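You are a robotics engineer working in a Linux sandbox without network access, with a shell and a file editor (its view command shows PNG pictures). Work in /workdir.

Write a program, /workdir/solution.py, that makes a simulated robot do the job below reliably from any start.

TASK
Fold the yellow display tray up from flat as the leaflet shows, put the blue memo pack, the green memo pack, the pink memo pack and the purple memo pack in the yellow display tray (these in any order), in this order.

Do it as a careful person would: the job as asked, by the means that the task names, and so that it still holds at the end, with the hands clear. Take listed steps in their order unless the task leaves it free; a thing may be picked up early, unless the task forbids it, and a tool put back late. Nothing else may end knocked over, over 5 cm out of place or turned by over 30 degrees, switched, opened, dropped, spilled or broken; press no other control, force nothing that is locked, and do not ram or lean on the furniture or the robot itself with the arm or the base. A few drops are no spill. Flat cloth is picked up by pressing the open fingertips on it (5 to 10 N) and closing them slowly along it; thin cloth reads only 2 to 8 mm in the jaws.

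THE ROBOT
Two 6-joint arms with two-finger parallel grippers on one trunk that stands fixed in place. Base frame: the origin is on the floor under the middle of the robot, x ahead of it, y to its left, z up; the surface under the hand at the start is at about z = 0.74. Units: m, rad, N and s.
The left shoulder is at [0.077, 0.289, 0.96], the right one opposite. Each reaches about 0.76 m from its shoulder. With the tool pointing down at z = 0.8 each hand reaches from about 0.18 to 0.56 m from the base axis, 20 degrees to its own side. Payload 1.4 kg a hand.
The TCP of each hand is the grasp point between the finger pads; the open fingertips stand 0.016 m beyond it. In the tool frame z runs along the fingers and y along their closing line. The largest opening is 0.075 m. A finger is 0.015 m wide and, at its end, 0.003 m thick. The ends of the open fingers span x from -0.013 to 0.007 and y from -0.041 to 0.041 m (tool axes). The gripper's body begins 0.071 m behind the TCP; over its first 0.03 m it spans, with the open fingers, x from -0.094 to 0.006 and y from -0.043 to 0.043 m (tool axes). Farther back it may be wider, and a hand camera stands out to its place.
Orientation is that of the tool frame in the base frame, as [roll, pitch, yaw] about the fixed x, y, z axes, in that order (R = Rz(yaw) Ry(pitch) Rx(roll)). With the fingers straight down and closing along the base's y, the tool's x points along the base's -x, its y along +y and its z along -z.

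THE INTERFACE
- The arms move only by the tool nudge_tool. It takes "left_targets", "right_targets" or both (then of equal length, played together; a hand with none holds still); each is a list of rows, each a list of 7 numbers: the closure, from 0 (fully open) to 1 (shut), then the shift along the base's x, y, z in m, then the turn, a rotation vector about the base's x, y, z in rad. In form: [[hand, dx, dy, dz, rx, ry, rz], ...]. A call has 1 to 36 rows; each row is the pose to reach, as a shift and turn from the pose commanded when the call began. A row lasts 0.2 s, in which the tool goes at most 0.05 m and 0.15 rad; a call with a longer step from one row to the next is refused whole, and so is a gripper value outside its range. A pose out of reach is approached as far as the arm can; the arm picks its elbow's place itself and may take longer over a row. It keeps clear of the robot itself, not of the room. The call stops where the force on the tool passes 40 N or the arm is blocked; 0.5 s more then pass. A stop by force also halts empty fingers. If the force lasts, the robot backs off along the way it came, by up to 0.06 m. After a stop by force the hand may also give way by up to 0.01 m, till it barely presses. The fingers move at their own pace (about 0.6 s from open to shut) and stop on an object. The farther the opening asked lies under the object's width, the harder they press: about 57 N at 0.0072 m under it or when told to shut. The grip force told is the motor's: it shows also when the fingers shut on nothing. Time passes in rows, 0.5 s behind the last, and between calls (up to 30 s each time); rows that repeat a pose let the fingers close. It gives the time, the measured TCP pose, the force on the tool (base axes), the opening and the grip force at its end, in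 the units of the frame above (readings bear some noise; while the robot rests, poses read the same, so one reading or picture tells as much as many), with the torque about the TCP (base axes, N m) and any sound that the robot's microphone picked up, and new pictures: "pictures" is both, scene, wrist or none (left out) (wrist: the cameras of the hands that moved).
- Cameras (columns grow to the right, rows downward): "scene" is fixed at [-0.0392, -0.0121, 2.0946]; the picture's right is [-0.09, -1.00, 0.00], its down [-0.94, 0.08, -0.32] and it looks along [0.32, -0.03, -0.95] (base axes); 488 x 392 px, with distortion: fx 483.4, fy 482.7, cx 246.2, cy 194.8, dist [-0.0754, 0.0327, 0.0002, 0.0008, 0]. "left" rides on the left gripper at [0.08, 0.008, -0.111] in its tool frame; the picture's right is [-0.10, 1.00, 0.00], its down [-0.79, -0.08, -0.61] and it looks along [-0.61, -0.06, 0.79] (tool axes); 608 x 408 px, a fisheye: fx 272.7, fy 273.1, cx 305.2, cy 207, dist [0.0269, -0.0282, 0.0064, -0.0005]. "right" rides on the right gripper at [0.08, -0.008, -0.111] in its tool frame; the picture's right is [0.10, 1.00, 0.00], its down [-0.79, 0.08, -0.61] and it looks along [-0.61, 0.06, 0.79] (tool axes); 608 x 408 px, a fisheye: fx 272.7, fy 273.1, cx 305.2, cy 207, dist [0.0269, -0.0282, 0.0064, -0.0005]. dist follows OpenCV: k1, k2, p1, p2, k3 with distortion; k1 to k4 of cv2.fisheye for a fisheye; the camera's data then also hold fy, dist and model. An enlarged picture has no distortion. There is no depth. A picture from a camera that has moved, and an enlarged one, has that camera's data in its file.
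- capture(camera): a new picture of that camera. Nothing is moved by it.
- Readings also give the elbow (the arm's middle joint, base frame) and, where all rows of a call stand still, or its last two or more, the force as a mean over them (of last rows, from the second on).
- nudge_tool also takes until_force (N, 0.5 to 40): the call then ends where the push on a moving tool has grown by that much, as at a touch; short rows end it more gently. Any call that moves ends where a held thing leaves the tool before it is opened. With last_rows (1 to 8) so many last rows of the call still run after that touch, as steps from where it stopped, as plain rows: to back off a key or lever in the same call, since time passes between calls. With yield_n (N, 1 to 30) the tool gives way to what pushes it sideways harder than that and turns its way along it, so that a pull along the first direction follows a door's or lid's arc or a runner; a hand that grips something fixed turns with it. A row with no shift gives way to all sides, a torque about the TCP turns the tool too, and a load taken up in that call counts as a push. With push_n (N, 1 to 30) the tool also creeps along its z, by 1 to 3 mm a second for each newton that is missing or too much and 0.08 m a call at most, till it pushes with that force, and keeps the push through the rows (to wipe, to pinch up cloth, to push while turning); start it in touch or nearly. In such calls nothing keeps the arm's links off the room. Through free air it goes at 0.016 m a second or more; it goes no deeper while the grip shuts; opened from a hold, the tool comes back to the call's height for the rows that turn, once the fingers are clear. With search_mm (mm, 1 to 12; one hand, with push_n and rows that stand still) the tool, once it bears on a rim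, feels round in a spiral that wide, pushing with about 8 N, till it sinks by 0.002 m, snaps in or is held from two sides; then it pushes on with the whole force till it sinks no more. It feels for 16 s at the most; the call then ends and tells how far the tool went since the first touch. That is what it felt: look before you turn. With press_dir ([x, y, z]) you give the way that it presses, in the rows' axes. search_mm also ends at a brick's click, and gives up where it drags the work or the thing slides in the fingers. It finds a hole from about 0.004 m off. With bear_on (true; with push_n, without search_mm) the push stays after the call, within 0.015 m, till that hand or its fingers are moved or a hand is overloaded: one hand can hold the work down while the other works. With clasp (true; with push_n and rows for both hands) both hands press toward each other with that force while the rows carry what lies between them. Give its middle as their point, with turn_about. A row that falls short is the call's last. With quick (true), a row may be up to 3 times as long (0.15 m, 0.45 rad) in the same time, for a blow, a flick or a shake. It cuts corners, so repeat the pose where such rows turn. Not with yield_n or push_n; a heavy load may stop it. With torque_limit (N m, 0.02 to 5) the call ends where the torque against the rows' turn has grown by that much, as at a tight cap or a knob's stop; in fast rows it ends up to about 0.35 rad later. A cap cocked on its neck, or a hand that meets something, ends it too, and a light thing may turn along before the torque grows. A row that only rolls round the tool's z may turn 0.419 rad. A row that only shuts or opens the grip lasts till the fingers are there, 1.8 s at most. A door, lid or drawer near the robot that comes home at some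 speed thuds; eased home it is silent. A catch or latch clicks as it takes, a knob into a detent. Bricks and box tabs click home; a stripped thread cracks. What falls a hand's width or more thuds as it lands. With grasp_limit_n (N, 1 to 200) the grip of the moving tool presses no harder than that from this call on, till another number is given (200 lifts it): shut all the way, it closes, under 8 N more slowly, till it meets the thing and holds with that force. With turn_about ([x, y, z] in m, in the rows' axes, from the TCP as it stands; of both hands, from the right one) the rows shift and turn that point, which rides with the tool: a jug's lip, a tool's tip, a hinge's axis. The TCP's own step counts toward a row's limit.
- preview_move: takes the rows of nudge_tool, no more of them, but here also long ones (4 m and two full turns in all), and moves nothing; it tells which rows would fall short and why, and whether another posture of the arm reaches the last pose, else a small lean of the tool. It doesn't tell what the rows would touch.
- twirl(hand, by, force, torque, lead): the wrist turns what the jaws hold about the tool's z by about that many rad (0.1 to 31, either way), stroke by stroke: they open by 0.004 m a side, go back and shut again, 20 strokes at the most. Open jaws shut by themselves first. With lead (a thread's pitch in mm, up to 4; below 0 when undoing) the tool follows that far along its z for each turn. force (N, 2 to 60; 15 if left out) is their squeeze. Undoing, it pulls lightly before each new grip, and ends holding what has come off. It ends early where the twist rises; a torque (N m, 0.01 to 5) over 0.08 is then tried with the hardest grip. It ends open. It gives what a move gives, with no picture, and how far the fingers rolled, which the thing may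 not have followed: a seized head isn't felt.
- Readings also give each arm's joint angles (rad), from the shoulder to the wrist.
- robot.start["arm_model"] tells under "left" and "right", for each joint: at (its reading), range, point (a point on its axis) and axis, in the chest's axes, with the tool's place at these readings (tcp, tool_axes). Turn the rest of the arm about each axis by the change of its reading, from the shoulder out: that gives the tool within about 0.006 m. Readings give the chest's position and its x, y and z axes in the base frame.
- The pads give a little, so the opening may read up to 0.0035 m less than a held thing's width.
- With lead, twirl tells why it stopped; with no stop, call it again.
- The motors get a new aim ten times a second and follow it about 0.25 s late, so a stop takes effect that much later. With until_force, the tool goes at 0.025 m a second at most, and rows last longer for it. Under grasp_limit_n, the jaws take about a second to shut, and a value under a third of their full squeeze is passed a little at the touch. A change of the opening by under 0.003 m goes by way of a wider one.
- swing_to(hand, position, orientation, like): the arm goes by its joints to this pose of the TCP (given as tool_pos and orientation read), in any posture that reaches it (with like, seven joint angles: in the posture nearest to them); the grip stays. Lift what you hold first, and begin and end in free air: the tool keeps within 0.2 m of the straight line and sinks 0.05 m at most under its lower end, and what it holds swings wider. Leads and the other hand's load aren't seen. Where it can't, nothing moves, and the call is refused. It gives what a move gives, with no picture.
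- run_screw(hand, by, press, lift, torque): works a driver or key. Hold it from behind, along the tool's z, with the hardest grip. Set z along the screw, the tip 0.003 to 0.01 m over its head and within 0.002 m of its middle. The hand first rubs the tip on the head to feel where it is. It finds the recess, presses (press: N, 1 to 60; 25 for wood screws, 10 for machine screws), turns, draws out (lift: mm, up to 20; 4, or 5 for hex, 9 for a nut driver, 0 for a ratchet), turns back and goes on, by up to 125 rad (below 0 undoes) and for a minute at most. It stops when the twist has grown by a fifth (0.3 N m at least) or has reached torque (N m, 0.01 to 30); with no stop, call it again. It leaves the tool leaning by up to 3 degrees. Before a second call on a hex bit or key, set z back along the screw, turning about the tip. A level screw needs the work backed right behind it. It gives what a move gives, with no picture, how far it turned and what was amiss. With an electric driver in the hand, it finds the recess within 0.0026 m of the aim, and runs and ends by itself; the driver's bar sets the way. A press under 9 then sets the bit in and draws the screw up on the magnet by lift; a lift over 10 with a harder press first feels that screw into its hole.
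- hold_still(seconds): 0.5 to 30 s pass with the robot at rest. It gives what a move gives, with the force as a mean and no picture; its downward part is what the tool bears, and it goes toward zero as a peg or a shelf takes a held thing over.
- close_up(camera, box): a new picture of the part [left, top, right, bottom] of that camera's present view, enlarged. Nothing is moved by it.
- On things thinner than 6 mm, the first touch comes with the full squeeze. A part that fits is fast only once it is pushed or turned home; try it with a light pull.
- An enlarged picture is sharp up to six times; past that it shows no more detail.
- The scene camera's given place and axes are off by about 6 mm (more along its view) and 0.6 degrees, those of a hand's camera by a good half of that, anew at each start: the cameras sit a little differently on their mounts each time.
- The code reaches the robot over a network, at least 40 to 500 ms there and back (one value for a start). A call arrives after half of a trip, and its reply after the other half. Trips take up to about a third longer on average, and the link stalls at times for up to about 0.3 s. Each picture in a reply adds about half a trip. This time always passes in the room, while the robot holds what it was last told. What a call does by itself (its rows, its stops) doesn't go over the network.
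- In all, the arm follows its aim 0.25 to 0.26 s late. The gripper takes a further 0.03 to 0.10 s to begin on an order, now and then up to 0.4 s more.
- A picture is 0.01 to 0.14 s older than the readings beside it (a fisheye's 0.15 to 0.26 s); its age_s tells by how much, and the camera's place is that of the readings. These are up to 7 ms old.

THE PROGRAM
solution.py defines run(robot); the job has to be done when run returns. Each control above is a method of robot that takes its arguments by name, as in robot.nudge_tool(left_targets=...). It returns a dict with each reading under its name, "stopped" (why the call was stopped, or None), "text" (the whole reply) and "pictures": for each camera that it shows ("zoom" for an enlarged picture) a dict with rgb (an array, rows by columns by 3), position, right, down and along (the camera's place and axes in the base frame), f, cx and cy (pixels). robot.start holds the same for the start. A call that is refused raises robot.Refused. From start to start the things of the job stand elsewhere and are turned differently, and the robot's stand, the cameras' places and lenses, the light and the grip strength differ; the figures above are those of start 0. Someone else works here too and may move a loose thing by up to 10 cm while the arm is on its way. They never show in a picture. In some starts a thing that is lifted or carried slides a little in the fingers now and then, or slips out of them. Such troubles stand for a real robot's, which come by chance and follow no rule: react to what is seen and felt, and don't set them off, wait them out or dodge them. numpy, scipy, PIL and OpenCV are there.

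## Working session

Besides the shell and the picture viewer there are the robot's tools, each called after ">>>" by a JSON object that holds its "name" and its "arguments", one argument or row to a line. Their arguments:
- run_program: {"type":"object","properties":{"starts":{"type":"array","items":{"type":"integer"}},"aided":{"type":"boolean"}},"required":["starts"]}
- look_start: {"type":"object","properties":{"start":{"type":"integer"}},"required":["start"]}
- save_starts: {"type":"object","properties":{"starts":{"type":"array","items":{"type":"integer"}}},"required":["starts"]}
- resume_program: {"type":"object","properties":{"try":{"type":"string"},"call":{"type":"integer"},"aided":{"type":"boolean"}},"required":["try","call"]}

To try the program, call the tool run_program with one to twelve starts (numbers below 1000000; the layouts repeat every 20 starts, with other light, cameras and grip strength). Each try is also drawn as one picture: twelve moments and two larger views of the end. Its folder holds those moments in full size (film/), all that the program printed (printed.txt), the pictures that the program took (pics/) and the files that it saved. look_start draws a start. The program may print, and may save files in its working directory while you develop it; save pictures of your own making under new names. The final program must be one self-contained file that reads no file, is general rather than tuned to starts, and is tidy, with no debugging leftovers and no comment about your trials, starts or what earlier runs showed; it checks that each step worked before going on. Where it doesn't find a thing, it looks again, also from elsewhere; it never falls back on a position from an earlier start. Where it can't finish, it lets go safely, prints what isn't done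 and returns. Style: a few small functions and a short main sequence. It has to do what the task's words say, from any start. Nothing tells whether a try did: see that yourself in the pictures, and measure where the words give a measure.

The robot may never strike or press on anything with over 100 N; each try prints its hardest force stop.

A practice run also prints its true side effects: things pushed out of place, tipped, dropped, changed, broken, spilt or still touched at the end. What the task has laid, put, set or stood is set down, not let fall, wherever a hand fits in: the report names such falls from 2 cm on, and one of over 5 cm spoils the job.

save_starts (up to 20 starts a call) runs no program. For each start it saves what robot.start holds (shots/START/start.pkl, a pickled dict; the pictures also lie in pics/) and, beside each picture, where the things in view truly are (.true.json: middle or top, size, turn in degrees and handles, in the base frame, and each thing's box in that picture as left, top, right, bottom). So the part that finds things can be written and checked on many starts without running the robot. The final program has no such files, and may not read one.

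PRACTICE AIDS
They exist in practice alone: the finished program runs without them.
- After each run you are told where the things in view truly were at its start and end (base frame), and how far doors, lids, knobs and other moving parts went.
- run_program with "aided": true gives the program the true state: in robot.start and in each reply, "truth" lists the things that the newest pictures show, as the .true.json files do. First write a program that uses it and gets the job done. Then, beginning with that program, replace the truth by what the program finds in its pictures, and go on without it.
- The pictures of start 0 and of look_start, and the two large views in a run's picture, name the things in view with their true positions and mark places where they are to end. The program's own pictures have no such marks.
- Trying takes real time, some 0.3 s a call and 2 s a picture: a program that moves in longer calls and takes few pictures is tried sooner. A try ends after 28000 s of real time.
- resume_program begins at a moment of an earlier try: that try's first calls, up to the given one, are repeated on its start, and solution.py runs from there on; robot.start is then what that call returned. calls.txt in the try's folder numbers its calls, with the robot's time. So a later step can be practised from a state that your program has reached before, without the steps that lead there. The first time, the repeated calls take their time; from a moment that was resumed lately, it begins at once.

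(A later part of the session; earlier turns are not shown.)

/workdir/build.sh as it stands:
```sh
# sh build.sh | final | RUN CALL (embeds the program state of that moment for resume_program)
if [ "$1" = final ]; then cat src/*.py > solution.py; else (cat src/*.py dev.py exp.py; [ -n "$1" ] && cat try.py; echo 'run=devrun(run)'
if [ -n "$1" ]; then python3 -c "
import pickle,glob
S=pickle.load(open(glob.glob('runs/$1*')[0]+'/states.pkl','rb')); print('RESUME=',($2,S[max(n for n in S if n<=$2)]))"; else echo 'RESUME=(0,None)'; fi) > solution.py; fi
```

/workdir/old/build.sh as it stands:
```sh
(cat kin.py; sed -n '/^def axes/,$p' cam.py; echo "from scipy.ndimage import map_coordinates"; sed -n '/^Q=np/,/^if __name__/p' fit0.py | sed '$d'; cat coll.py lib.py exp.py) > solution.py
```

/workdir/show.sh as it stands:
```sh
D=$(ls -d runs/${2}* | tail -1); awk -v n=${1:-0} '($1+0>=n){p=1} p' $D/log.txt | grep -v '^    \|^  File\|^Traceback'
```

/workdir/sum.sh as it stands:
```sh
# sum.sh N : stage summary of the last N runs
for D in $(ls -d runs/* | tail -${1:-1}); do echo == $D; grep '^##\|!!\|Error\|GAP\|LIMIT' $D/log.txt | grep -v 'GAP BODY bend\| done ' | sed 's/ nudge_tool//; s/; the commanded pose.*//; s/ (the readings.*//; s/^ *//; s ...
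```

>>> {"name": "run_program", "arguments": {
  "starts": [10,0,1,3],
  "aided": true
}}

```text
start 10: the program ran to its end; ended at 859 s after 340 calls; force stops 1, the hardest at 40 N; side effects: none; picture: runs/052_start10/film.png
truly, at the start (base frame, m): yellow display tray middle [0.407, -0.028, 0.741], turned -75.0 degrees; blue memo pack middle [0.265, 0.334, 0.754], turned 126.0 degrees; yellow display tray inside top [0.411, -0.027, 0.743], turned -75.0 degrees; green memo pack middle [0.515, 0.284, 0.754], turned 143.0 degrees; pink memo pack middle [0.274, -0.313, 0.754], turned -170.0 degrees; purple memo pack middle [0.532, -0.32, 0.754], turned -156.0 degrees; yellow display tray front wall middle [0.288, -0.06, 0.741], turned to 0.0 degrees (shut 90.0, open 0.0); yellow display tray right front ear middle [0.331, -0.214, 0.741], turned to 0.0 degrees (shut 90.0, open 0.0); yellow display tray left front ear middle [0.249, 0.095, 0.741], turned to 0.0 degrees (shut 90.0, open 0.0); yellow display tray right outer wall middle [0.444, -0.166, 0.741], turned to 0.0 degrees (shut 90.0, open 0.0); yellow display tray right wall top middle [0.451, -0.192, 0.741], turned to 0.0 degrees (shut 90.0, open 0.0); yellow display tray left outer wall middle [0.371, 0.109, 0.741], turned to 0.0 degrees (shut 90.0, open 0.0); yellow display tray left wall top middle [0.364, 0.136, 0.741], turned to 0.0 degrees (shut 90.0, open 0.0); yellow display tray right inner wall middle [0.458, -0.218, 0.741], turned to 0.0 degrees (shut 90.0, open 0.0); yellow display tray left inner wall middle [0.357, 0.162, 0.741], turned to 0.0 degrees (shut 90.0, open 0.0); yellow display tray back wall middle [0.526, 0.004, 0.741], turned to 0.0 degrees (shut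 90.0, open 0.0)
truly, at the end (base frame, m): yellow display tray middle [0.345, 0.009, 0.741], turned -90.0 degrees; blue memo pack middle [0.383, 0.065, 0.757], turned 0.0 degrees; yellow display tray inside top [0.349, 0.009, 0.743], turned -90.0 degrees; green memo pack middle [0.305, 0.069, 0.757], turned 0.0 degrees; pink memo pack middle [0.388, -0.05, 0.757], turned 1.0 degrees; purple memo pack middle [0.306, -0.05, 0.757], turned 0.0 degrees; yellow display tray left wall top middle [0.344, 0.124, 0.79], turned to 80.6 degrees (shut 90.0, open 0.0); yellow display tray right wall top middle [0.345, -0.106, 0.79], turned to 88.1 degrees (shut 90.0, open 0.0); yellow display tray left back ear middle [0.399, 0.125, 0.766], turned to 89.7 degrees (shut 90.0, open 0.0); yellow display tray left outer wall middle [0.344, 0.128, 0.766], turned to 89.5 degrees (shut 90.0, open 0.0); yellow display tray left inner wall middle [0.344, 0.121, 0.767], turned to 98.4 degrees (shut 90.0, open 0.0); yellow display tray right back ear middle [0.4, -0.106, 0.766], turned to 89.7 degrees (shut 90.0, open 0.0); yellow display tray right outer wall middle [0.345, -0.109, 0.766], turned to 89.4 degrees (shut 90.0, open 0.0); yellow display tray right inner wall middle [0.345, -0.102, 0.766], turned to 91.0 degrees (shut 90.0, open 0.0); yellow display tray left front ear middle [0.288, 0.124, 0.767], turned to 89.7 degrees (shut 90.0, open 0.0); yellow display tray right front ear middle [0.289, -0.106, 0.767], turned to 89.7 degrees (shut 90.0, open 0.0)
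truly, parts that move: yellow display tray front wall turns from 90 (shut) to 0 (open) degrees: 0 at the start, 0 to 135.1 on the way, 86.1 at the end; yellow display tray right front ear turns from 90 (shut) to 0 (open) degrees: 0 at the start, -5.1 to 146.8 on the way, 89.7 at the end; yellow display tray left front ear turns from 90 (shut) to 0 (open) degrees: 0 at the start, -5.1 to 146.6 on the way, 89.7 at the end; yellow display tray right outer wall turns from 90 (shut) to 0 (open) degrees: 0 at the start, -0.7 to 90.6 on the way, 89.4 at the end; yellow display tray right wall top turns from 90 (shut) to 0 (open) degrees: 0 at the start, -0.3 to 99.7 on the way, 88.1 at the end; yellow display tray left outer wall turns from 90 (shut) to 0 (open) degrees: 0 at the start, 0 to 90.6 on the way, 89.5 at the end; yellow display tray left wall top turns from 90 (shut) to 0 (open) degrees: 0 at the start, -0.1 to 99.2 on the way, 80.6 at the end; yellow display tray right inner wall turns from 90 (shut) to 0 (open) degrees: 0 at the start, 0 to 109.4 on the way, 91 at the end

start 0: the program ran to its end; ended at 155 s after 81 calls; force stops 0; side effects: display is still touched; picture: runs/052_start0/film.png
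truly, at the start (base frame, m): yellow display tray middle [0.369, -0.019, 0.741], turned -70.0 degrees; blue memo pack middle [0.377, 0.279, 0.754], turned 156.0 degrees; yellow display tray inside top [0.373, -0.017, 0.743], turned -70.0 degrees; green memo pack middle [0.497, 0.324, 0.754], turned -128.0 degrees; pink memo pack middle [0.265, -0.342, 0.754], turned 105.0 degrees; purple memo pack middle [0.366, -0.422, 0.754], turned -167.0 degrees; yellow display tray left outer wall middle [0.32, 0.115, 0.741], turned to 0.0 degrees (shut 90.0, open 0.0); yellow display tray left wall top middle [0.311, 0.141, 0.741], turned to 0.0 degrees (shut 90.0, open 0.0); yellow display tray left inner wall middle [0.301, 0.166, 0.741], turned to 0.0 degrees (shut 90.0, open 0.0); yellow display tray right outer wall middle [0.418, -0.152, 0.741], turned to 0.0 degrees (shut 90.0, open 0.0); yellow display tray right front ear middle [0.31, -0.211, 0.741], turned to 0.0 degrees (shut 90.0, open 0.0); yellow display tray right wall top middle [0.428, -0.178, 0.741], turned to 0.0 degrees (shut 90.0, open 0.0); yellow display tray right inner wall middle [0.437, -0.203, 0.741], turned to 0.0 degrees (shut 90.0, open 0.0); yellow display tray left front ear middle [0.2, 0.089, 0.741], turned to 0.0 degrees (shut 90.0, open 0.0); yellow display tray left back ear middle [0.428, 0.173, 0.741], turned to 0.0 degrees (shut 90.0, open 0.0); yellow display tray front wall middle [0.253, -0.061, 0.741], turned to 0.0 degrees (shut 90.0, open 0.0)
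truly, at the end (base frame, m): yellow display tray middle [0.345, -0.005, 0.741], turned -87.0 degrees; blue memo pack middle [0.374, 0.351, 0.754], turned 156.0 degrees; yellow display tray inside top [0.349, -0.005, 0.743], turned -87.0 degrees; green memo pack middle [0.497, 0.324, 0.754], turned -128.0 degrees; pink memo pack middle [0.312, -0.568, 0.754], turned 81.0 degrees; purple memo pack middle [0.366, -0.422, 0.754], turned -167.0 degrees; yellow display tray left outer wall middle [0.337, 0.137, 0.742], turned to 0.1 degrees (shut 90.0, open 0.0); yellow display tray right outer wall middle [0.353, -0.147, 0.742], turned to 0.1 degrees (shut 90.0, open 0.0); yellow display tray left wall top middle [0.336, 0.165, 0.742], turned to -0.0 degrees (shut 90.0, open 0.0); yellow display tray right wall top middle [0.354, -0.175, 0.742], turned to -0.0 degrees (shut 90.0, open 0.0); yellow display tray left inner wall middle [0.334, 0.191, 0.742], turned to -0.0 degrees (shut 90.0, open 0.0); yellow display tray right inner wall middle [0.356, -0.201, 0.742], turned to -0.0 degrees (shut 90.0, open 0.0); yellow display tray right front ear middle [0.232, -0.171, 0.742], turned to 0.0 degrees (shut 90.0, open 0.0); yellow display tray left front ear middle [0.215, 0.148, 0.742], turned to 0.0 degrees (shut 90.0, open 0.0); yellow display tray front wall middle [0.222, -0.012, 0.742], turned to 0.1 degrees (shut 90.0, open 0.0); yellow display tray left back ear middle [0.458, 0.161, 0.742], turned to 0.1 degrees (shut 90.0, open 0.0)
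truly, parts that move: yellow display tray left outer wall turns from 90 (shut) to 0 (open) degrees: 0 at the start, 0 to 0.1 on the way, 0.1 at the end; yellow display tray left wall top turns from 90 (shut) to 0 (open) degrees: 0 at the start, 0 to 0 on the way, -0 at the end; yellow display tray left inner wall turns from 90 (shut) to 0 (open) degrees: 0 at the start, 0 to 0 on the way, -0 at the end; yellow display tray right outer wall turns from 90 (shut) to 0 (open) degrees: 0 at the start, 0 to 0.1 on the way, 0.1 at the end; yellow display tray right front ear turns from 90 (shut) to 0 (open) degrees: 0 at the start, 0 to 0.1 on the way, 0 at the end; yellow display tray right wall top turns from 90 (shut) to 0 (open) degrees: 0 at the start, 0 to 0 on the way, -0 at the end; yellow display tray right inner wall turns from 90 (shut) to 0 (open) degrees: 0 at the start, 0 to 0 on the way, -0 at the end; yellow display tray left front ear turns from 90 (shut) to 0 (open) degrees: 0 at the start, 0 to 0.1 on the way, 0 at the end
Not done: slide the blank within reach: it does not stay so

start 1: the program ran to its end; ended at 701 s after 310 calls; force stops 1, the hardest at 40 N; side effects: none; picture: runs/052_start1/film.png
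truly, at the start (base frame, m): yellow display tray middle [0.358, -0.041, 0.741], turned -86.0 degrees; blue memo pack middle [0.297, 0.305, 0.754], turned 113.0 degrees; yellow display tray inside top [0.362, -0.04, 0.743], turned -86.0 degrees; green memo pack middle [0.547, 0.327, 0.754], turned 66.0 degrees; pink memo pack middle [0.316, -0.339, 0.754], turned 38.0 degrees; purple memo pack middle [0.487, -0.34, 0.754], turned -24.0 degrees; yellow display tray left outer wall middle [0.347, 0.101, 0.741], turned to 0.0 degrees (shut 90.0, open 0.0); yellow display tray left wall top middle [0.345, 0.129, 0.741], turned to 0.0 degrees (shut 90.0, open 0.0); yellow display tray left inner wall middle [0.343, 0.155, 0.741], turned to 0.0 degrees (shut 90.0, open 0.0); yellow display tray left front ear middle [0.224, 0.109, 0.741], turned to 0.0 degrees (shut 90.0, open 0.0); yellow display tray left back ear middle [0.467, 0.128, 0.741], turned to 0.0 degrees (shut 90.0, open 0.0); yellow display tray front wall middle [0.235, -0.05, 0.741], turned to 0.0 degrees (shut 90.0, open 0.0); yellow display tray back wall middle [0.481, -0.031, 0.741], turned to 0.0 degrees (shut 90.0, open 0.0); yellow display tray right outer wall middle [0.369, -0.183, 0.741], turned to 0.0 degrees (shut 90.0, open 0.0); yellow display tray right wall top middle [0.371, -0.21, 0.741], turned to 0.0 degrees (shut 90.0, open 0.0); yellow display tray right front ear middle [0.249, -0.21, 0.741], turned to 0.0 degrees (shut 90.0, open 0.0)
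truly, at the end (base frame, m): yellow display tray middle [0.333, 0.006, 0.741], turned -90.0 degrees; blue memo pack middle [0.375, 0.065, 0.757], turned -1.0 degrees; yellow display tray inside top [0.337, 0.006, 0.743], turned -90.0 degrees; green memo pack middle [0.292, 0.065, 0.757], turned 1.0 degrees; pink memo pack middle [0.373, -0.052, 0.757], turned -180.0 degrees; purple memo pack middle [0.294, -0.049, 0.757], turned 0.0 degrees; yellow display tray left wall top middle [0.334, 0.122, 0.789], turned to 92.2 degrees (shut 90.0, open 0.0); yellow display tray right wall top middle [0.333, -0.109, 0.79], turned to 82.3 degrees (shut 90.0, open 0.0); yellow display tray left back ear middle [0.389, 0.121, 0.766], turned to 89.7 degrees (shut 90.0, open 0.0); yellow display tray left outer wall middle [0.334, 0.125, 0.766], turned to 89.4 degrees (shut 90.0, open 0.0); yellow display tray right back ear middle [0.388, -0.109, 0.766], turned to 89.7 degrees (shut 90.0, open 0.0); yellow display tray left inner wall middle [0.334, 0.118, 0.766], turned to 86.9 degrees (shut 90.0, open 0.0); yellow display tray right outer wall middle [0.333, -0.112, 0.766], turned to 89.4 degrees (shut 90.0, open 0.0); yellow display tray right inner wall middle [0.333, -0.105, 0.767], turned to 96.7 degrees (shut 90.0, open 0.0); yellow display tray left front ear middle [0.278, 0.122, 0.767], turned to 89.7 degrees (shut 90.0, open 0.0); yellow display tray right front ear middle [0.277, -0.108, 0.767], turned to 89.7 degrees (shut 90.0, open 0.0)
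truly, parts that move: yellow display tray left outer wall turns from 90 (shut) to 0 (open) degrees: 0 at the start, 0 to 90.5 on the way, 89.4 at the end; yellow display tray left wall top turns from 90 (shut) to 0 (open) degrees: 0 at the start, 0 to 99.6 on the way, 92.2 at the end; yellow display tray left inner wall turns from 90 (shut) to 0 (open) degrees: 0 at the start, 0 to 108.8 on the way, 86.9 at the end; yellow display tray left front ear turns from 90 (shut) to 0 (open) degrees: 0 at the start, -2 to 143.1 on the way, 89.7 at the end; yellow display tray left back ear turns from 90 (shut) to 0 (open) degrees: 0 at the start, -0.1 to 142.7 on the way, 89.7 at the end; yellow display tray front wall turns from 90 (shut) to 0 (open) degrees: 0 at the start, 0 to 135.5 on the way, 86 at the end; yellow display tray back wall turns from 90 (shut) to 0 (open) degrees: 0 at the start, 0 to 96 on the way, 87.2 at the end; yellow display tray right outer wall turns from 90 (shut) to 0 (open) degrees: 0 at the start, 0 to 90 on the way, 89.4 at the end

start 3: the program ran to its end; ended at 715 s after 318 calls; force stops 1, the hardest at 40 N; side effects: none; picture: runs/052_start3/film.png
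truly, at the start (base frame, m): yellow display tray middle [0.361, -0.109, 0.741], turned -77.0 degrees; blue memo pack middle [0.441, 0.338, 0.754], turned 69.0 degrees; yellow display tray inside top [0.365, -0.108, 0.743], turned -77.0 degrees; green memo pack middle [0.562, 0.212, 0.754], turned -101.0 degrees; pink memo pack middle [0.33, -0.443, 0.754], turned 32.0 degrees; purple memo pack middle [0.624, -0.407, 0.754], turned 26.0 degrees; yellow display tray right outer wall middle [0.393, -0.248, 0.741], turned to 0.0 degrees (shut 90.0, open 0.0); yellow display tray right wall top middle [0.399, -0.275, 0.741], turned to 0.0 degrees (shut 90.0, open 0.0); yellow display tray right front ear middle [0.278, -0.292, 0.741], turned to 0.0 degrees (shut 90.0, open 0.0); yellow display tray right inner wall middle [0.405, -0.301, 0.741], turned to 0.0 degrees (shut 90.0, open 0.0); yellow display tray front wall middle [0.241, -0.136, 0.741], turned to 0.0 degrees (shut 90.0, open 0.0); yellow display tray right back ear middle [0.515, -0.238, 0.741], turned to 0.0 degrees (shut 90.0, open 0.0); yellow display tray back wall middle [0.482, -0.082, 0.741], turned to 0.0 degrees (shut 90.0, open 0.0); yellow display tray left outer wall middle [0.33, 0.03, 0.741], turned to 0.0 degrees (shut 90.0, open 0.0); yellow display tray left front ear middle [0.207, 0.02, 0.741], turned to 0.0 degrees (shut 90.0, open 0.0); yellow display tray left wall top middle [0.324, 0.057, 0.741], turned to 0.0 degrees (shut 90.0, open 0.0)
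truly, at the end (base frame, m): yellow display tray middle [0.354, 0.0, 0.741], turned -90.0 degrees; blue memo pack middle [0.397, 0.054, 0.757], turned 0.0 degrees; yellow display tray inside top [0.358, 0.0, 0.743], turned -90.0 degrees; green memo pack middle [0.314, 0.058, 0.757], turned 180.0 degrees; pink memo pack middle [0.395, -0.06, 0.757], turned -180.0 degrees; purple memo pack middle [0.316, -0.057, 0.757], turned -180.0 degrees; yellow display tray left wall top middle [0.354, 0.116, 0.79], turned to 90.4 degrees (shut 90.0, open 0.0); yellow display tray right wall top middle [0.354, -0.115, 0.79], turned to 80.5 degrees (shut 90.0, open 0.0); yellow display tray left back ear middle [0.409, 0.115, 0.766], turned to 89.7 degrees (shut 90.0, open 0.0); yellow display tray left outer wall middle [0.354, 0.119, 0.766], turned to 89.4 degrees (shut 90.0, open 0.0); yellow display tray right back ear middle [0.409, -0.115, 0.766], turned to 89.7 degrees (shut 90.0, open 0.0); yellow display tray right outer wall middle [0.354, -0.118, 0.766], turned to 89.5 degrees (shut 90.0, open 0.0); yellow display tray left inner wall middle [0.354, 0.112, 0.766], turned to 88.7 degrees (shut 90.0, open 0.0); yellow display tray right inner wall middle [0.354, -0.111, 0.767], turned to 98.5 degrees (shut 90.0, open 0.0); yellow display tray left front ear middle [0.298, 0.115, 0.767], turned to 89.7 degrees (shut 90.0, open 0.0); yellow display tray right front ear middle [0.298, -0.115, 0.767], turned to 89.7 degrees (shut 90.0, open 0.0)
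truly, parts that move: yellow display tray right outer wall turns from 90 (shut) to 0 (open) degrees: 0 at the start, -1.7 to 90.6 on the way, 89.5 at the end; yellow display tray right wall top turns from 90 (shut) to 0 (open) degrees: 0 at the start, -0.4 to 99.9 on the way, 80.5 at the end; yellow display tray right front ear turns from 90 (shut) to 0 (open) degrees: 0 at the start, -2.2 to 148.9 on the way, 89.7 at the end; yellow display tray right inner wall turns from 90 (shut) to 0 (open) degrees: 0 at the start, -0.1 to 111 on the way, 98.5 at the end; yellow display tray front wall turns from 90 (shut) to 0 (open) degrees: 0 at the start, 0 to 135 on the way, 86.1 at the end; yellow display tray right back ear turns from 90 (shut) to 0 (open) degrees: 0 at the start, -1.4 to 150.2 on the way, 89.7 at the end; yellow display tray back wall turns from 90 (shut) to 0 (open) degrees: 0 at the start, 0 to 134.8 on the way, 88 at the end; yellow display tray left outer wall turns from 90 (shut) to 0 (open) degrees: 0 at the start, 0 to 90.6 on the way, 89.4 at the end
```

```bash
cd /workdir; sh sum.sh 4
```

```text
== runs/052_start0
room_made 14;room_made 30;blank_at_home 45;blank_at_home 54;blank_at_home 63;blank_at_home 72;blank_at_home 81;
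== runs/052_start1
room_made 14;room_made 30;blank_at_home 45;!! 59 ['stopped in row 3 (left hand): the force on the tool passed its limit at 40 N;walls_up 102;ears_in (-1) 122;ears_in (1) 142;!! 162 ['stopped in row 6 (left hand): the held thing left the tool;!! 167 ['click, click'];end_closed (1) 167;!! 191 ['click, click'];end_closed (-1) 191;packs_in 214;packs_in 237;packs_in 260;packs_in 276;packs_in 299;
== runs/052_start10
room_made 14;room_made 30;room_made 46;room_made 62;blank_at_home 77;walls_up 133;ears_in (-1) 153;ears_in (1) 173;!! 188 ['stopped in row 5 (right hand): the force on the tool passed its limit at 40 N;TROUBLE end_closed Trouble('the flap did not roll over');!! 195 ['stopped in row 2 (left hand): the held thing left the tool;!! 213 ['click, click'];end_closed (1) 213;!! 237 ['click, click'];end_closed (-1) 237;packs_in 260;packs_in 283;packs_in 306;packs_in 329;
== runs/052_start3
room_made 14;room_made 31;blank_at_home 46;!! 96 ['stopped in row 4 (left hand): the force on the tool passed its limit at 40 N;walls_up 105;walls_up 126;ears_in (-1) 146;ears_in (1) 166;!! 190 ['click, click'];end_closed (1) 190;!! 210 ['stopped in row 6 (right hand): the held thing left the tool;!! 215 ['click, click'];end_closed (-1) 215;packs_in 238;packs_in 261;packs_in 284;packs_in 307;
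```

View /workdir/runs/052_start10/film.png

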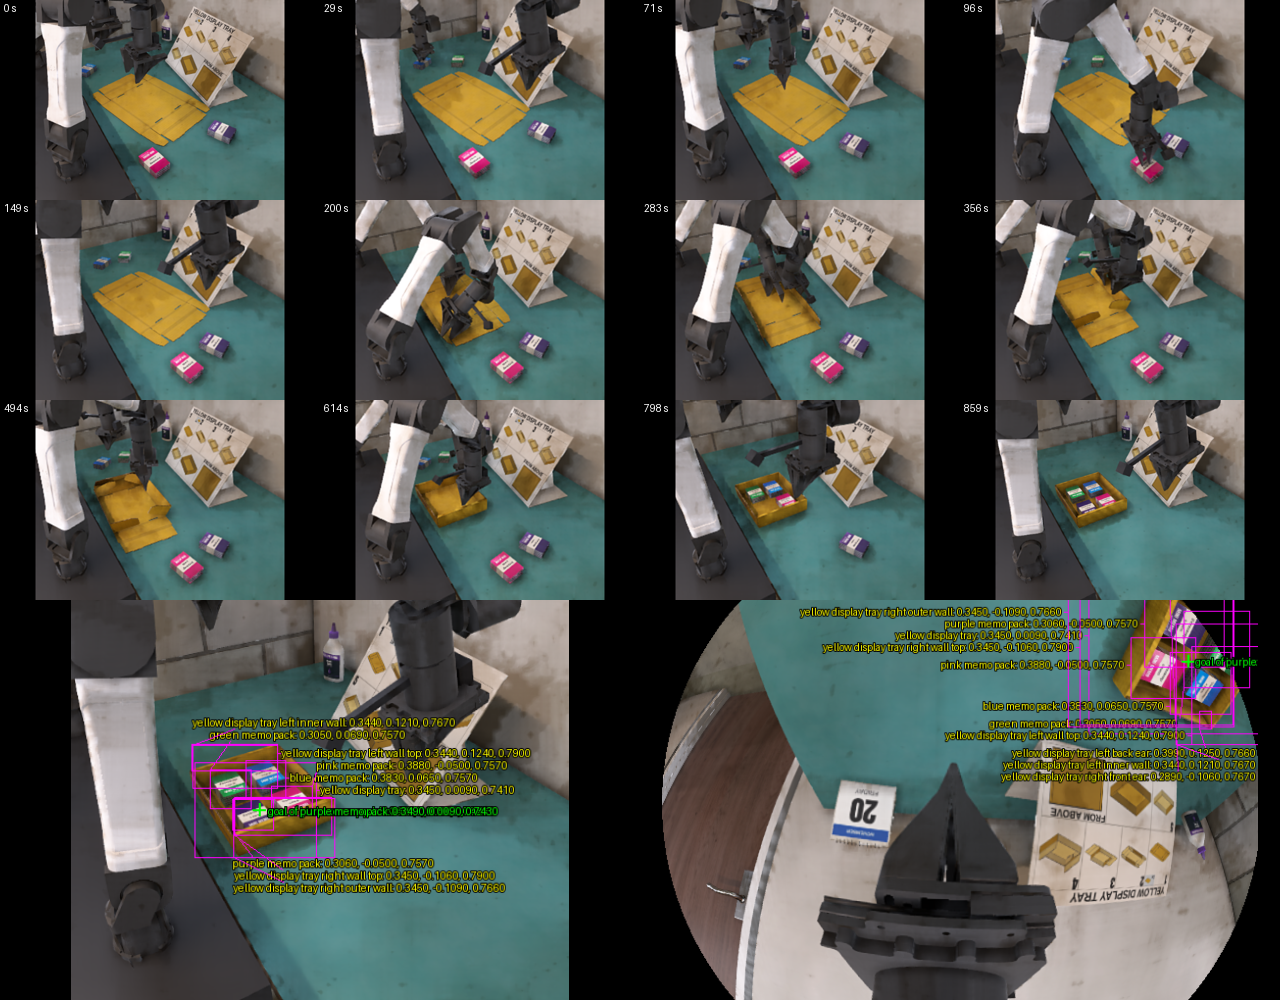

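```bash
cd /workdir; cp -r src old/src052; sh show.sh 12 052_start0 | cut -c1-170 | head -48; grep -B7 -A3 'did not roll over' runs/052_start10/log.txt | cut -c1-200
```

```text
12 close_in:877 R[-204 -266 59] e[-1 -1 -1] F[0 1 0] w19.9 T[369 -19 20] 
   pack 13 2.59 pi[277 -338 0]14 T[265 -342 0]15
14 slide_pack:897 R[-231 -492 37] e[-0 0 9] F[-2 8 13] w20.3 T[369 -19 20] 
## room_made () went 14
15 let_go:550 L[169 340 250] e[0 -0 0] F[-4 -0 -2] w19.9 R[-230 -492 37] e[0 -0 1] F[-2 4 0] w40.2 T[369 -19 20] 
16 let_go:551 L[168 341 248] e[-1 -0 -1] F[1 0 3] w19.9 R[-232 -492 83] e[-2 0 -1] F[0 1 -2] w40.2 T[369 -19 20] 
17 survey:531 L[28 192 170] e[1 1 0] F[1 0 2] w0.0 R[-94 -128 170] e[-1 -0 -0] F[-5 -2 -2] w0.0 T[369 -19 20] 
   fit [18, 19] l 439 421 d [0.7 0.8 1.1] [374 -18 21] off [-0.3 0.3 -0.8 1.2 1.6 1.3] dr [-1 -5 0 -3 -1 0]
   fit [18, 19] l 441 423 d [0.4 -0 -0 ] [375 -17 21] off [-0.6 0.3 -0.8 1.3 1.5 1.4] dr [-1 -5 0 -3 -1 0]
20 find_packs:818 L[45 346 249] e[1 1 -1] F[1 -0 -2] w0.0 R[-190 -254 252] e[-1 -2 2] F[0 -0 -2] w0.0 T[369 -19 20] 
23 find_packs:818 L[166 338 248] e[-3 -1 -2] F[-4 1 -2] w0.0 R[-91 -332 249] e[1 1 -1] F[-3 3 -3] w0.0 T[369 -19 20] 
   packs 4 bl[381 286 -4]66 T[377 279 0]66 gr[509 333 -14]143 T[497 324 0]142 pi[322 -563 1]174 T[312 -568 0]171 pu[384 -411 -12]101 T[366 -422 0]103
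26 close_in:877 L[115 281 107] e[-1 0 1] F[0 0 2] w19.8 T[369 -19 20] 
   pack 27 2.74 bl[378 282 -5]66 T[377 279 0]66
28 close_in:877 L[111 278 55] e[0 1 -0] F[1 1 2] w19.8 T[369 -19 20] 
   pack 29 2.58 bl[378 281 -3]67 T[377 279 0]66
30 slide_pack:897 L[133 351 28] e[1 -1 1] F[3 -4 5] w19.8 T[369 -19 20] 
## room_made () went 30
31 let_go:550 L[133 350 29] e[0 -2 1] F[3 -2 -1] w39.8 R[-88 -333 251] e[1 1 0] F[-3 3 -2] w19.9 T[369 -19 20] 
32 let_go:551 L[135 351 84] e[2 0 0] F[-0 -1 -3] w39.8 R[-89 -334 250] e[0 -0 -0] F[1 -0 1] w19.9 T[369 -19 20] 
33 survey:531 L[27 190 169] e[1 -1 -1] F[-2 3 -2] w0.0 R[-96 -126 171] e[1 1 1] F[0 -0 2] w0.0 T[369 -19 20] 
   fit [34, 35] l 437 421 d [0.6 -0.4 -0.5] [375 -16 21] off [-0.7 0.4 -0.8 1.1 1.5 1.3] dr [-1 -5 -3 -1 -2 1]
   fit [34, 35] l 438 421 d [0 0 -0] [376 -15 22] off [-0.8 0.3 -0.8 1.1 1.5 1.3] dr [-1 -5 -3 -1 -2 1]
36 find_packs:818 L[44 345 249] e[1 1 -1] F[1 -0 -4] w0.0 R[-193 -251 249] e[-1 1 -1] F[0 1 -3] w0.0 T[369 -19 20] 
39 find_packs:818 L[169 333 251] e[-1 -3 1] F[-3 -0 -1] w0.0 R[-96 -334 249] e[-1 -1 -1] F[-4 3 -2] w0.0 T[369 -19 20] 
   packs 4 bl[376 360 -5]66 T[374 351 0]66 gr[506 335 -11]141 T[497 324 0]142 pi[325 -560 2]171 T[312 -568 0]171 pu[387 -412 -8]102 T[366 -422 0]103
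## room_made () done 41
42 slide_blank:564 L[-19 101 40] e[1 0 0] F[-1 4 0] w0.0 R[-19 -97 42] e[1 3 2] F[-5 -2 1] w0.0 T[369 -19 20] 
   fit [43] l 186 183 d [1.3 2.9 0.2] [375 -16 22] off [-0.9 0.3 -0.8 1.7 1.7 1.2]
   fit [44] r 158 158 d [-2.9 -3 -3.4] [376 -14 22] off [1.2 -1.1 0.5 -3.9 -0.5 -3.3]
45 slide_blank:567 L[-8 122 6] e[-6 -1 3] F[-0 -3 1] w0.0 R[-68 -67 5] e[6 -4 2] F[2 0 -1] w0.0 T[351 -8 9] 
## blank_at_home () went 45
46 let_go:550 L[-28 96 7] e[-2 -1 1] F[2 -2 -3] w19.9 R[-10 -101 5] e[2 0 1] F[3 1 -1] w19.9 T[352 -7 9] 
47 let_go:551 L[-24 97 83] e[2 0 -1] F[-1 -0 -3] w19.9 R[-14 -101 83] e[-1 0 -1] F[1 0 -3] w19.9 T[352 -7 9] 
48 survey:531 L[-19 170 168] e[1 0 -2] F[-0 -0 -4] w0.0 R[-21 -170 170] e[-1 0 -0] F[0 1 -2] w0.0 T[352 -7 9] 
   fit [49, 50] l 430 420 d [-0.9 0.5 -1.2] [360 -2 11] off [-0.9 0.4 -0.7 1.1 1.4 1.4] dr [-1 -6 -3 -0 -3 -1]
   fit [49, 50] l 430 421 d [-0 0 -0.1] [360 -2 11] off [-0.9 0.4 -0.7 1.1 1.4 1.4] dr [-1 -6 -3 -0 -3 -1]
51 slide_blank:564 L[-19 103 40] e[1 3 -0] F[0 1 2] w0.0 R[-22 -101 39] e[-2 -1 -1] F[0 -1 2] w0.0 T[352 -7 9] 
   fit [52] l 179 177 d [2.2 4.1 1.2] [359 -4 11] off [-1.1 0.2 -0.8 1.6 1.8 1.4]
   fit [53] r 159 158 d [-0.6 -4.3 -0.7] [359 -2 11] off [1.3 -1.1 0.5 -4.2 -0.6 -3.6]
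54 slide_blank:567 L[-14 108 5] e[-5 2 2] F[-4 3 4] w0.0 R[-39 -94 5] e[8 -3 2] F[3 0 -2] w0.0 T[346 -6 4] 
## blank_at_home () went 54
55 let_go:550 L[-26 100 6] e[0 -1 1] F[-3 1 1] w19.9 R[-9 -102 6] e[2 -0 1] F[4 2 -2] w19.9 T[346 -5 3] 
56 let_go:551 L[-24 102 84] e[2 0 0] F[-1 0 -3] w19.9 R[-12 -101 85] e[-1 1 0] F[-0 -0 -4] w19.9 T[346 -5 3] 
57 survey:531 L[-19 169 170] e[1 -1 -0] F[-2 -1 -3] w0.0 R[-20 -169 169] e[-0 1 -1] F[-1 -1 -2] w0.0 T[346 -5 3] 
   fit [58, 59] l 446 438 d [1.9 -2.7 -1.6] [354 0 5] off [-0.9 0.5 -0.7 1.2 1.4 1.5] dr [1 -6 -4 0 -4 2]
   fit [58, 59] l 447 439 d [0.1 -0 -0 ] [353 -0 5] off [-0.9 0.5 -0.7 1.2 1.4 1.5] dr [1 -6 -4 0 -4 2]
60 slide_blank:564 L[-23 99 43] e[-2 -1 3] F[1 0 2] w0.0 R[-20 -99 41] e[0 1 1] F[0 -1 2] w0.0 T[346 -5 3] 
  !! 188 nudge_tool ['stopped in row 5 (right hand): the force on the tool passed its limit at 40 N (the readings are from after the stop); the commanded pose is now the measured one']
189 raise_flap:697 L[45 78 96] e[-5 -5 3] F[-5 5 2] w40.0 T[342 -2 -1] fw=74 rfe=80 lfe=92 bw=88 rbe=81 lbe=90 lO=91 lT=10 lI=8
190 raise_flap:698 L[50 203 133] e[0 -1 -0] F[-0 -0 -2] w40.0 T[342 -2 -1] z1 t0 fw=74 rfe=80 lfe=92 bw=88 rbe=81 lbe=86 lO=46
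191 roll_flap:719 L[-0 231 53] e[-0 -1 -0] F[-0 -0 1] w61.9 T[342 -2 -1] z1 t0 fw=74 rfe=80 lfe=80 bw=88 rbe=81 lbe=86 lO=45
   fit [192] l 140 122 d [-9.2 2.8 0.2] [343 -0 -0] fw=71 rfe=85 lfe=82 bw=88 rbe=80 lbe=83 lO=50 off [-0.6 -0.3 0 0.6 -1.1 -0.5]
193 roll_flap:721 L[2 99 32] e[2 -7 7] F[-3 2 7] w42.1 T[342 -2 -1] fw=87 rfe=80 lfe=92 bw=88 rbe=81 lbe=90 lO=90 lT=99 lI=24
194 roll_flap:722 L[4 105 18] e[4 -3 2] F[0 -3 6] w27.1 T[342 -2 -1] fw=87 rfe=80 lfe=90 bw=88 rbe=81 lbe=90 lO=90 lT=98 lI=56
## TROUBLE end_closed Trouble('the flap did not roll over')
  !! 195 nudge_tool ['stopped in row 2 (left hand): the held thing left the tool; the commanded pose is now the measured one']
196 let_go:550 L[7 110 14] e[2 5 -3] F[-0 0 1] w47.1 R[97 -69 14] e[1 -3 -3] F[-5 -4 2] w22.1 T[334 -9 -3] fw=80 rfe=80 lfe=81 bw=62 rbe=80 lbe=92 lO=56 lT=50 lI=34
197 let_go:551 L[5 104 83] e[1 -1 -1] F[0 1 -2] w46.9 R[94 -70 81] e[-2 -4 -4] F[-1 -1 -2] w22.1 T[329 -17 -4] fw=79 rfe=80 lfe=80 bw=57 rbe=80 lbe=91 lO=50 lT=50 lI=33
```

```bash
cd /workdir && for s in 10 1 3; do grep -h 'lock_flap\|roll_flap:72' runs/052_start$s/log.txt | grep -v File | sed 's/ [fb]w=[0-9]*//g; s/ [lr][fb]e=[0-9-]*//g' | cut -c1-150; echo; done
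```

```text
193 roll_flap:721 L[2 99 32] e[2 -7 7] F[-3 2 7] w42.1 T[342 -2 -1] lO=90 lT=99 lI=24
194 roll_flap:722 L[4 105 18] e[4 -3 2] F[0 -3 6] w27.1 T[342 -2 -1] lO=90 lT=98 lI=56
208 roll_flap:721 L[-2 105 28] e[-2 -2 -1] F[-3 2 4] w41.8 T[351 8 0] lO=85 lT=77 lI=59
209 roll_flap:722 L[3 106 12] e[2 -2 -4] F[-1 -1 5] w24.4 T[351 9 0] lO=89 lT=93 lI=67
210 lock_flap:732 L[1 111 4] e[1 -3 -5] F[5 -3 -4] w8.5 T[351 8 0] z1 t0 lO=90 lT=70 lI=110
211 lock_flap:736 L[-1 110 3] e[-1 -1 -5] F[3 -3 1] w8.9 T[348 8 -1] z1 t0 lO=90 lT=79 lI=101
212 lock_flap:737 L[1 111 66] e[1 0 0] F[-1 -1 -2] w0.0 T[339 5 0] z1 t0 lO=90 lT=79 lI=100
213 lock_flap:740 L[0 109 60] e[0 -0 -2] F[0 1 -3] w0.0 T[339 5 0] z1 t0 lO=90 lT=80 lI=98
232 roll_flap:721 R[-1 -101 30] e[-1 5 5] F[-3 -1 7] w41.5 T[344 10 1] rO=91 rT=100 rI=25 lO=90 lT=81 lI=98
233 roll_flap:722 R[1 -107 17] e[2 1 1] F[0 1 6] w24.4 T[344 9 1] rO=89 rT=98 rI=58 lO=90 lT=81 lI=98
234 lock_flap:732 R[3 -113 6] e[3 1 -3] F[4 4 -5] w8.4 T[344 9 0] z1 t0 rO=90 rT=71 rI=109 lO=90 lT=81 lI=98
235 lock_flap:736 R[2 -112 5] e[2 0 -3] F[4 3 2] w9.5 T[344 9 0] rO=90 rT=78 rI=102 lO=90 lT=81 lI=98
236 lock_flap:737 R[-1 -115 65] e[-1 -2 -1] F[1 0 -2] w0.0 T[345 9 0] rO=90 rT=79 rI=100 lO=90 lT=81 lI=98
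237 lock_flap:740 R[-3 -110 60] e[-3 0 -2] F[0 -2 -3] w0.0 T[345 9 0] rO=89 rT=88 rI=91 lO=90 lT=81 lI=98

161 roll_flap:721 L[-0 90 27] e[0 -16 2] F[-3 -1 5] w41.9 T[328 0 -1] lO=90 lT=100 lI=35
163 roll_flap:722 L[2 93 18] e[3 -14 2] F[-0 -3 4] w24.0 T[328 0 -1] lO=89 lT=97 lI=62
164 lock_flap:732 L[2 102 9] e[3 -12 0] F[3 -6 -4] w8.6 T[328 3 -1] z1 t0 lO=90 lT=71 lI=109
165 lock_flap:736 L[5 100 9] e[5 -2 1] F[3 -3 2] w8.6 T[330 2 -2] lO=90 lT=79 lI=101
166 lock_flap:737 L[2 96 70] e[3 -5 4] F[-0 -0 -2] w0.0 T[329 1 -1] lO=90 lT=80 lI=99
167 lock_flap:740 L[2 96 63] e[3 -4 1] F[-0 1 -4] w0.0 T[329 1 -1] lO=89 lT=92 lI=87
186 roll_flap:721 R[1 -97 29] e[1 9 4] F[-4 -1 6] w42.2 T[331 8 0] rO=89 rT=99 rI=27 lO=89 lT=92 lI=87
187 roll_flap:722 R[5 -102 15] e[4 5 -1] F[-1 2 5] w24.6 T[331 8 0] rO=89 rT=98 rI=59 lO=89 lT=92 lI=87
188 lock_flap:732 R[3 -109 5] e[3 5 -4] F[4 5 -5] w8.3 T[331 8 0] z1 t0 rO=90 rT=70 rI=110 lO=89 lT=92 lI=87
189 lock_flap:736 R[3 -108 4] e[3 1 -4] F[5 2 0] w9.6 T[332 8 0] rO=90 rT=78 rI=103 lO=89 lT=92 lI=87
190 lock_flap:737 R[2 -109 66] e[2 -0 0] F[1 0 -3] w0.0 T[332 8 0] rO=90 rT=78 rI=101 lO=89 lT=92 lI=87
191 lock_flap:740 R[-1 -105 60] e[-0 1 -2] F[-0 -1 -3] w0.0 T[332 8 0] rO=89 rT=82 rI=97 lO=89 lT=92 lI=87

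185 roll_flap:721 L[-1 98 28] e[-1 -9 3] F[-3 2 6] w41.4 T[352 -3 0] lO=89 lT=99 lI=29
186 roll_flap:722 L[2 106 14] e[2 -2 -2] F[-1 2 11] w23.2 T[352 -3 0] lO=90 lT=91 lI=69
187 lock_flap:732 L[3 113 8] e[3 -1 -1] F[4 -3 -2] w8.5 T[353 -3 0] lO=90 lT=69 lI=111
188 lock_flap:736 L[3 112 7] e[3 -1 -1] F[4 -2 3] w8.7 T[353 -3 0] lO=90 lT=75 lI=105
189 lock_flap:737 L[-2 114 65] e[-2 1 -1] F[-1 0 -2] w0.0 T[353 -3 0] lO=90 lT=77 lI=102
190 lock_flap:740 L[-0 111 61] e[-0 -1 -1] F[1 -0 -2] w0.0 T[353 -3 0] lO=89 lT=90 lI=89
209 roll_flap:721 R[-1 -98 31] e[-1 9 6] F[-4 -2 7] w41.9 T[355 0 0] rO=90 rT=100 rI=25 lO=89 lT=90 lI=89
211 roll_flap:722 R[2 -106 13] e[2 2 -3] F[-4 -0 5] w24.2 T[357 -2 0] z3 t1 rO=89 rT=93 rI=67 lO=89 lT=90 lI=89
212 lock_flap:732 R[5 -112 8] e[5 2 -0] F[3 4 -2] w8.5 T[356 -1 1] z2 t1 rO=90 rT=69 rI=111 lO=89 lT=90 lI=89
213 lock_flap:736 R[6 -110 7] e[5 2 -1] F[3 3 1] w8.7 T[356 0 1] rO=90 rT=75 rI=105 lO=89 lT=90 lI=89
214 lock_flap:737 R[2 -113 65] e[2 -1 -1] F[0 0 -2] w0.0 T[354 2 0] z1 t0 rO=90 rT=77 rI=102 lO=89 lT=90 lI=89
215 lock_flap:740 R[1 -111 60] e[1 -1 -2] F[-0 1 -2] w0.0 T[354 3 0] z1 t0 rO=90 rT=80 rI=98 lO=89 lT=90 lI=89
```

```bash
cd /workdir && sh show.sh 143 052_start1 2>/dev/null | head -1 >/dev/null; awk '($1+0>=145){p=1} p' runs/052_start1/log.txt | head -22 | cut -c1-190; cat off.py; python3 pics.py 052_start1/ 2 1 160-160 2>&1 | tail -1; cat pics.py
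```

```text
145 survey:531 L[-17 174 170] e[-2 2 0] F[4 -0 1] w0.0 R[-16 -168 170] e[3 1 0] F[4 2 0] w0.0 T[322 2 -3] fw=73 rfe=78 lfe=78 bw=55 rbe=81 lbe=77
   fit [146, 147] l 360 302 d [-0.6 -0.4 -0.7] [333 0 -2] fw=73 rfe=81 lfe=80 bw=56 rbe=82 lbe=82 off [-1 -0.3 -0.1 -1.7 -2.5 -2 ] dr [-1 13 -40 28 -22 -5]
   fit [146, 147] l 361 305 d [0 -0 0] [333 1 -2] fw=73 rfe=81 lfe=79 bw=55 rbe=82 lbe=82 off [-1.1 -0.3 -0.1 -1.7 -2.5 -1.9] dr [-1 13 -40 28 -22 -5]
## ears_in (1,) done 147
148 hold_wall:658 R[118 -64 59] e[0 -1 -1] F[-0 1 1] w50.2 T[322 2 -3] fw=73 rfe=78 lfe=78 bw=55 rbe=81 lbe=77
   fit [149] r 85 80 d [-0.2 -1.5 -2.2] [332 1 -3] fw=73 rfe=81 lfe=79 bw=55 rbe=82 lbe=82 off [0.7 -0.6 0.2 -3.1 0.8 -3.6]
150 hold_wall:660 R[98 -60 16] e[-1 2 -1] F[5 1 -2] w2.2 T[320 5 -3] z1 t1 fw=73 rfe=77 lfe=77 bw=88 rbe=81 lbe=76
151 hold_wall:661 R[97 -61 16] e[-2 1 -1] F[6 3 -2] w2.2 T[319 4 -3] z2 t1 fw=73 rfe=77 lfe=77 bw=88 rbe=81 lbe=76
152 hold_wall:662 R[115 -57 13] e[-4 0 -4] F[-3 -0 10] w2.2 T[334 6 -1] z1 t0 fw=73 rfe=77 lfe=77 bw=88 rbe=81 lbe=76
153 raise_flap:693 L[50 225 46] e[0 3 -2] F[0 0 2] w40.6 T[334 6 -1] z1 t0 fw=73 rfe=77 lfe=77 bw=88 rbe=81 lbe=76
   fit [154] l 94 92 d [-1.4 -3.1 1.4] [347 4 -0] fw=72 rfe=81 lfe=79 bw=88 rbe=83 lbe=81 off [-0.9 -0.6 -0.3 -1.9 -2.4 -2 ]
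155 raise_flap:695 L[51 223 20] e[1 2 -0] F[-4 -1 1] w40.6 R[102 -64 47] e[0 1 -0] F[-0 0 -2] w2.2 T[338 4 0] z17 t9 fw=73 rfe=77 lfe=77 bw=80 rbe=81 lbe=76
156 raise_flap:696 L[48 191 29] e[-2 4 -4] F[3 2 -3] w40.6 T[338 3 0] z17 t9 fw=73 rfe=77 lfe=77 bw=80 rbe=81 lbe=76 lO=2
157 raise_flap:697 L[49 74 97] e[-1 -9 4] F[-5 3 2] w40.6 T[327 -1 -1] fw=73 rfe=77 lfe=88 bw=87 rbe=81 lbe=88 lO=75 lT=45 lI=10
158 raise_flap:698 L[52 206 132] e[2 3 -0] F[0 -1 -3] w40.6 T[327 -1 -1] fw=73 rfe=77 lfe=88 bw=87 rbe=81 lbe=83 lO=35 lT=22
159 roll_flap:719 L[0 233 52] e[0 2 -2] F[1 -1 2] w62.4 T[327 -1 -1] fw=73 rfe=77 lfe=78 bw=87 rbe=81 lbe=83 lO=35 lT=22
   fit [160] l 75 66 d [1.3 -7.6 1.9] [347 12 -1] fw=77 rfe=81 lfe=79 bw=86 rbe=82 lbe=82 lO=48 off [-0.7 -1 -0.6 -2.2 -1.9 -1.5]
161 roll_flap:721 L[-0 90 27] e[0 -16 2] F[-3 -1 5] w41.9 T[328 0 -1] fw=88 rfe=77 lfe=93 bw=87 rbe=81 lbe=90 lO=90 lT=100 lI=35
  !! 162 nudge_tool ['stopped in row 6 (left hand): the held thing left the tool; the commanded pose is now the measured one']
163 roll_flap:722 L[2 93 18] e[3 -14 2] F[-0 -3 4] w24.0 T[328 0 -1] fw=86 rfe=77 lfe=90 bw=87 rbe=81 lbe=90 lO=89 lT=97 lI=62
164 lock_flap:732 L[2 102 9] e[3 -12 0] F[3 -6 -4] w8.6 T[328 3 -1] z1 t0 fw=85 rfe=77 lfe=90 bw=88 rbe=81 lbe=90 lO=90 lT=71 lI=109
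165 lock_flap:736 L[5 100 9] e[5 -2 1] F[3 -3 2] w8.6 T[330 2 -2] fw=85 rfe=77 lfe=90 bw=87 rbe=81 lbe=90 lO=90 lT=79 lI=101
import sys,json,pickle,os
os.system('cat src/*.py dev.py > v/lib.py'); os.chdir('v'); exec(compile(open('lib.py').read(),'v/lib.py','exec')); os.chdir('..')
class Still:
    def __init__(s,n): s.start=pickle.load(open(f'shots/{n}/start.pkl','rb'))
def two(n=0):
    r=Still(n); return Arm(r,LEFT),Arm(r,RIGHT)
def solve(a,k):
    q=a.joints
    for s in(.25,.5,.75,1): q,ok=a.inverse(between(a.frame(),k.frame,s),q)
    return q,(np.minimum(q-a.limits[:,0],a.limits[:,1]-q).min() if ok else -1)
def pair(L,kl,R,kr):
    (a,ma),(b,mb)=solve(L,kl),solve(R,kr); return gap(balls(L,a,kl.opening),balls(R,b,kr.opening))[0],round(float(ma),2),round(float(mb),2)
import glob
def logged(run):
    d=sorted(glob.glob('runs/'+(run if run!='-' else '')+'*'))[-1]; st,V=pickle.load(open(d+'/views.pkl','rb')); n=int(d.split('start')[1])
    r=Still(n%20); arms={a.name:a for a in(Arm(r,LEFT),Arm(r,RIGHT))}; out={}
    for w in V:
        v=View.__new__(View); a=v.arm=arms[w['name']]; v.lens=w['lens']; v.rgb=cv2.imdecode(w['png'],1).astype(np.float32); v.n=w['n']; v.w=w
        v.joints=solve(a,Key(camera_frame(v.lens)@np.linalg.inv(a.camera),0,0))[0]; v.in_tool=pose(w['mount'])@a.camera; out[v.n]=v
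    return out
def shot(n):
    r=Still(n); out=[]
    T={}
    for c in('scene','left','right'):
        for t in json.load(open(f'shots/{n}/pics/000_{c}.true.json'))['things']: T[t['name']]=t
    for a in(Arm(r,LEFT),Arm(r,RIGHT)):
        r.capture=lambda camera:r.start; v=View.__new__(View); _vinit(v,a); v.n=0; out.append(v)
    return out,T
NotADirectoryError: [Errno 20] Not a directory: 'runs/052_start1/views.pkl/views.pkl'
"pics.py run cols scale n..  : montage of logged wrist views by call number"
import sys,pickle,glob,cv2,numpy as np
from PIL import Image
d=sorted(glob.glob('runs/'+(sys.argv[1] if sys.argv[1]!='-' else '')+'*'))[-1]; st,V=pickle.load(open(d+'/views.pkl','rb')); cols=int(sys.argv[2]); s=float(sys.argv[3]); T=[]
for a in sys.argv[4:]:
    lo,hi=(a.split('-')*2)[:2]
    for v in V:
        if int(lo)<=v['n']<=int(hi):
            im=cv2.resize(cv2.imdecode(v['png'],1),None,fx=s,fy=s,interpolation=cv2.INTER_AREA); cv2.putText(im,f"{v['n']}{v['name'][0]}",(2,14),0,0.5,(255,60,60),1); T.append(im)
T+=[T[0]*0]*(-len(T)%cols)
Image.fromarray(np.vstack([np.hstack(T[i:i+cols]) for i in range(0,len(T),cols)])).save('v/a.png')
```

```bash
cd /workdir && sed -i "s|+'\*'))\[-1\]; st,V|+('' if 'start' in sys.argv[1] else '*')))[-1]; st,V|" pics.py && sed -i "s|+'\*'))\[-1\]; st,V|+('' if 'start' in run else '*')))[-1]; st,V|" off.py && sed -i "s|glob.glob('runs/\$1\*')\[0\]|sorted(glob.glob('runs/\$1*'))[0]|" build.sh && sed -i 's|^D=$(ls -d runs/${2}\* . tail -1);|D=$(ls -d runs/${2}* \| tail -1); [ -n "$2" -a -d "runs/$2" ] \&\& D=runs/$2;|' show.sh && python3 pics.py 052_start1 3 0.7 146 149 154 160 179 185
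```

```text
(no output)
```

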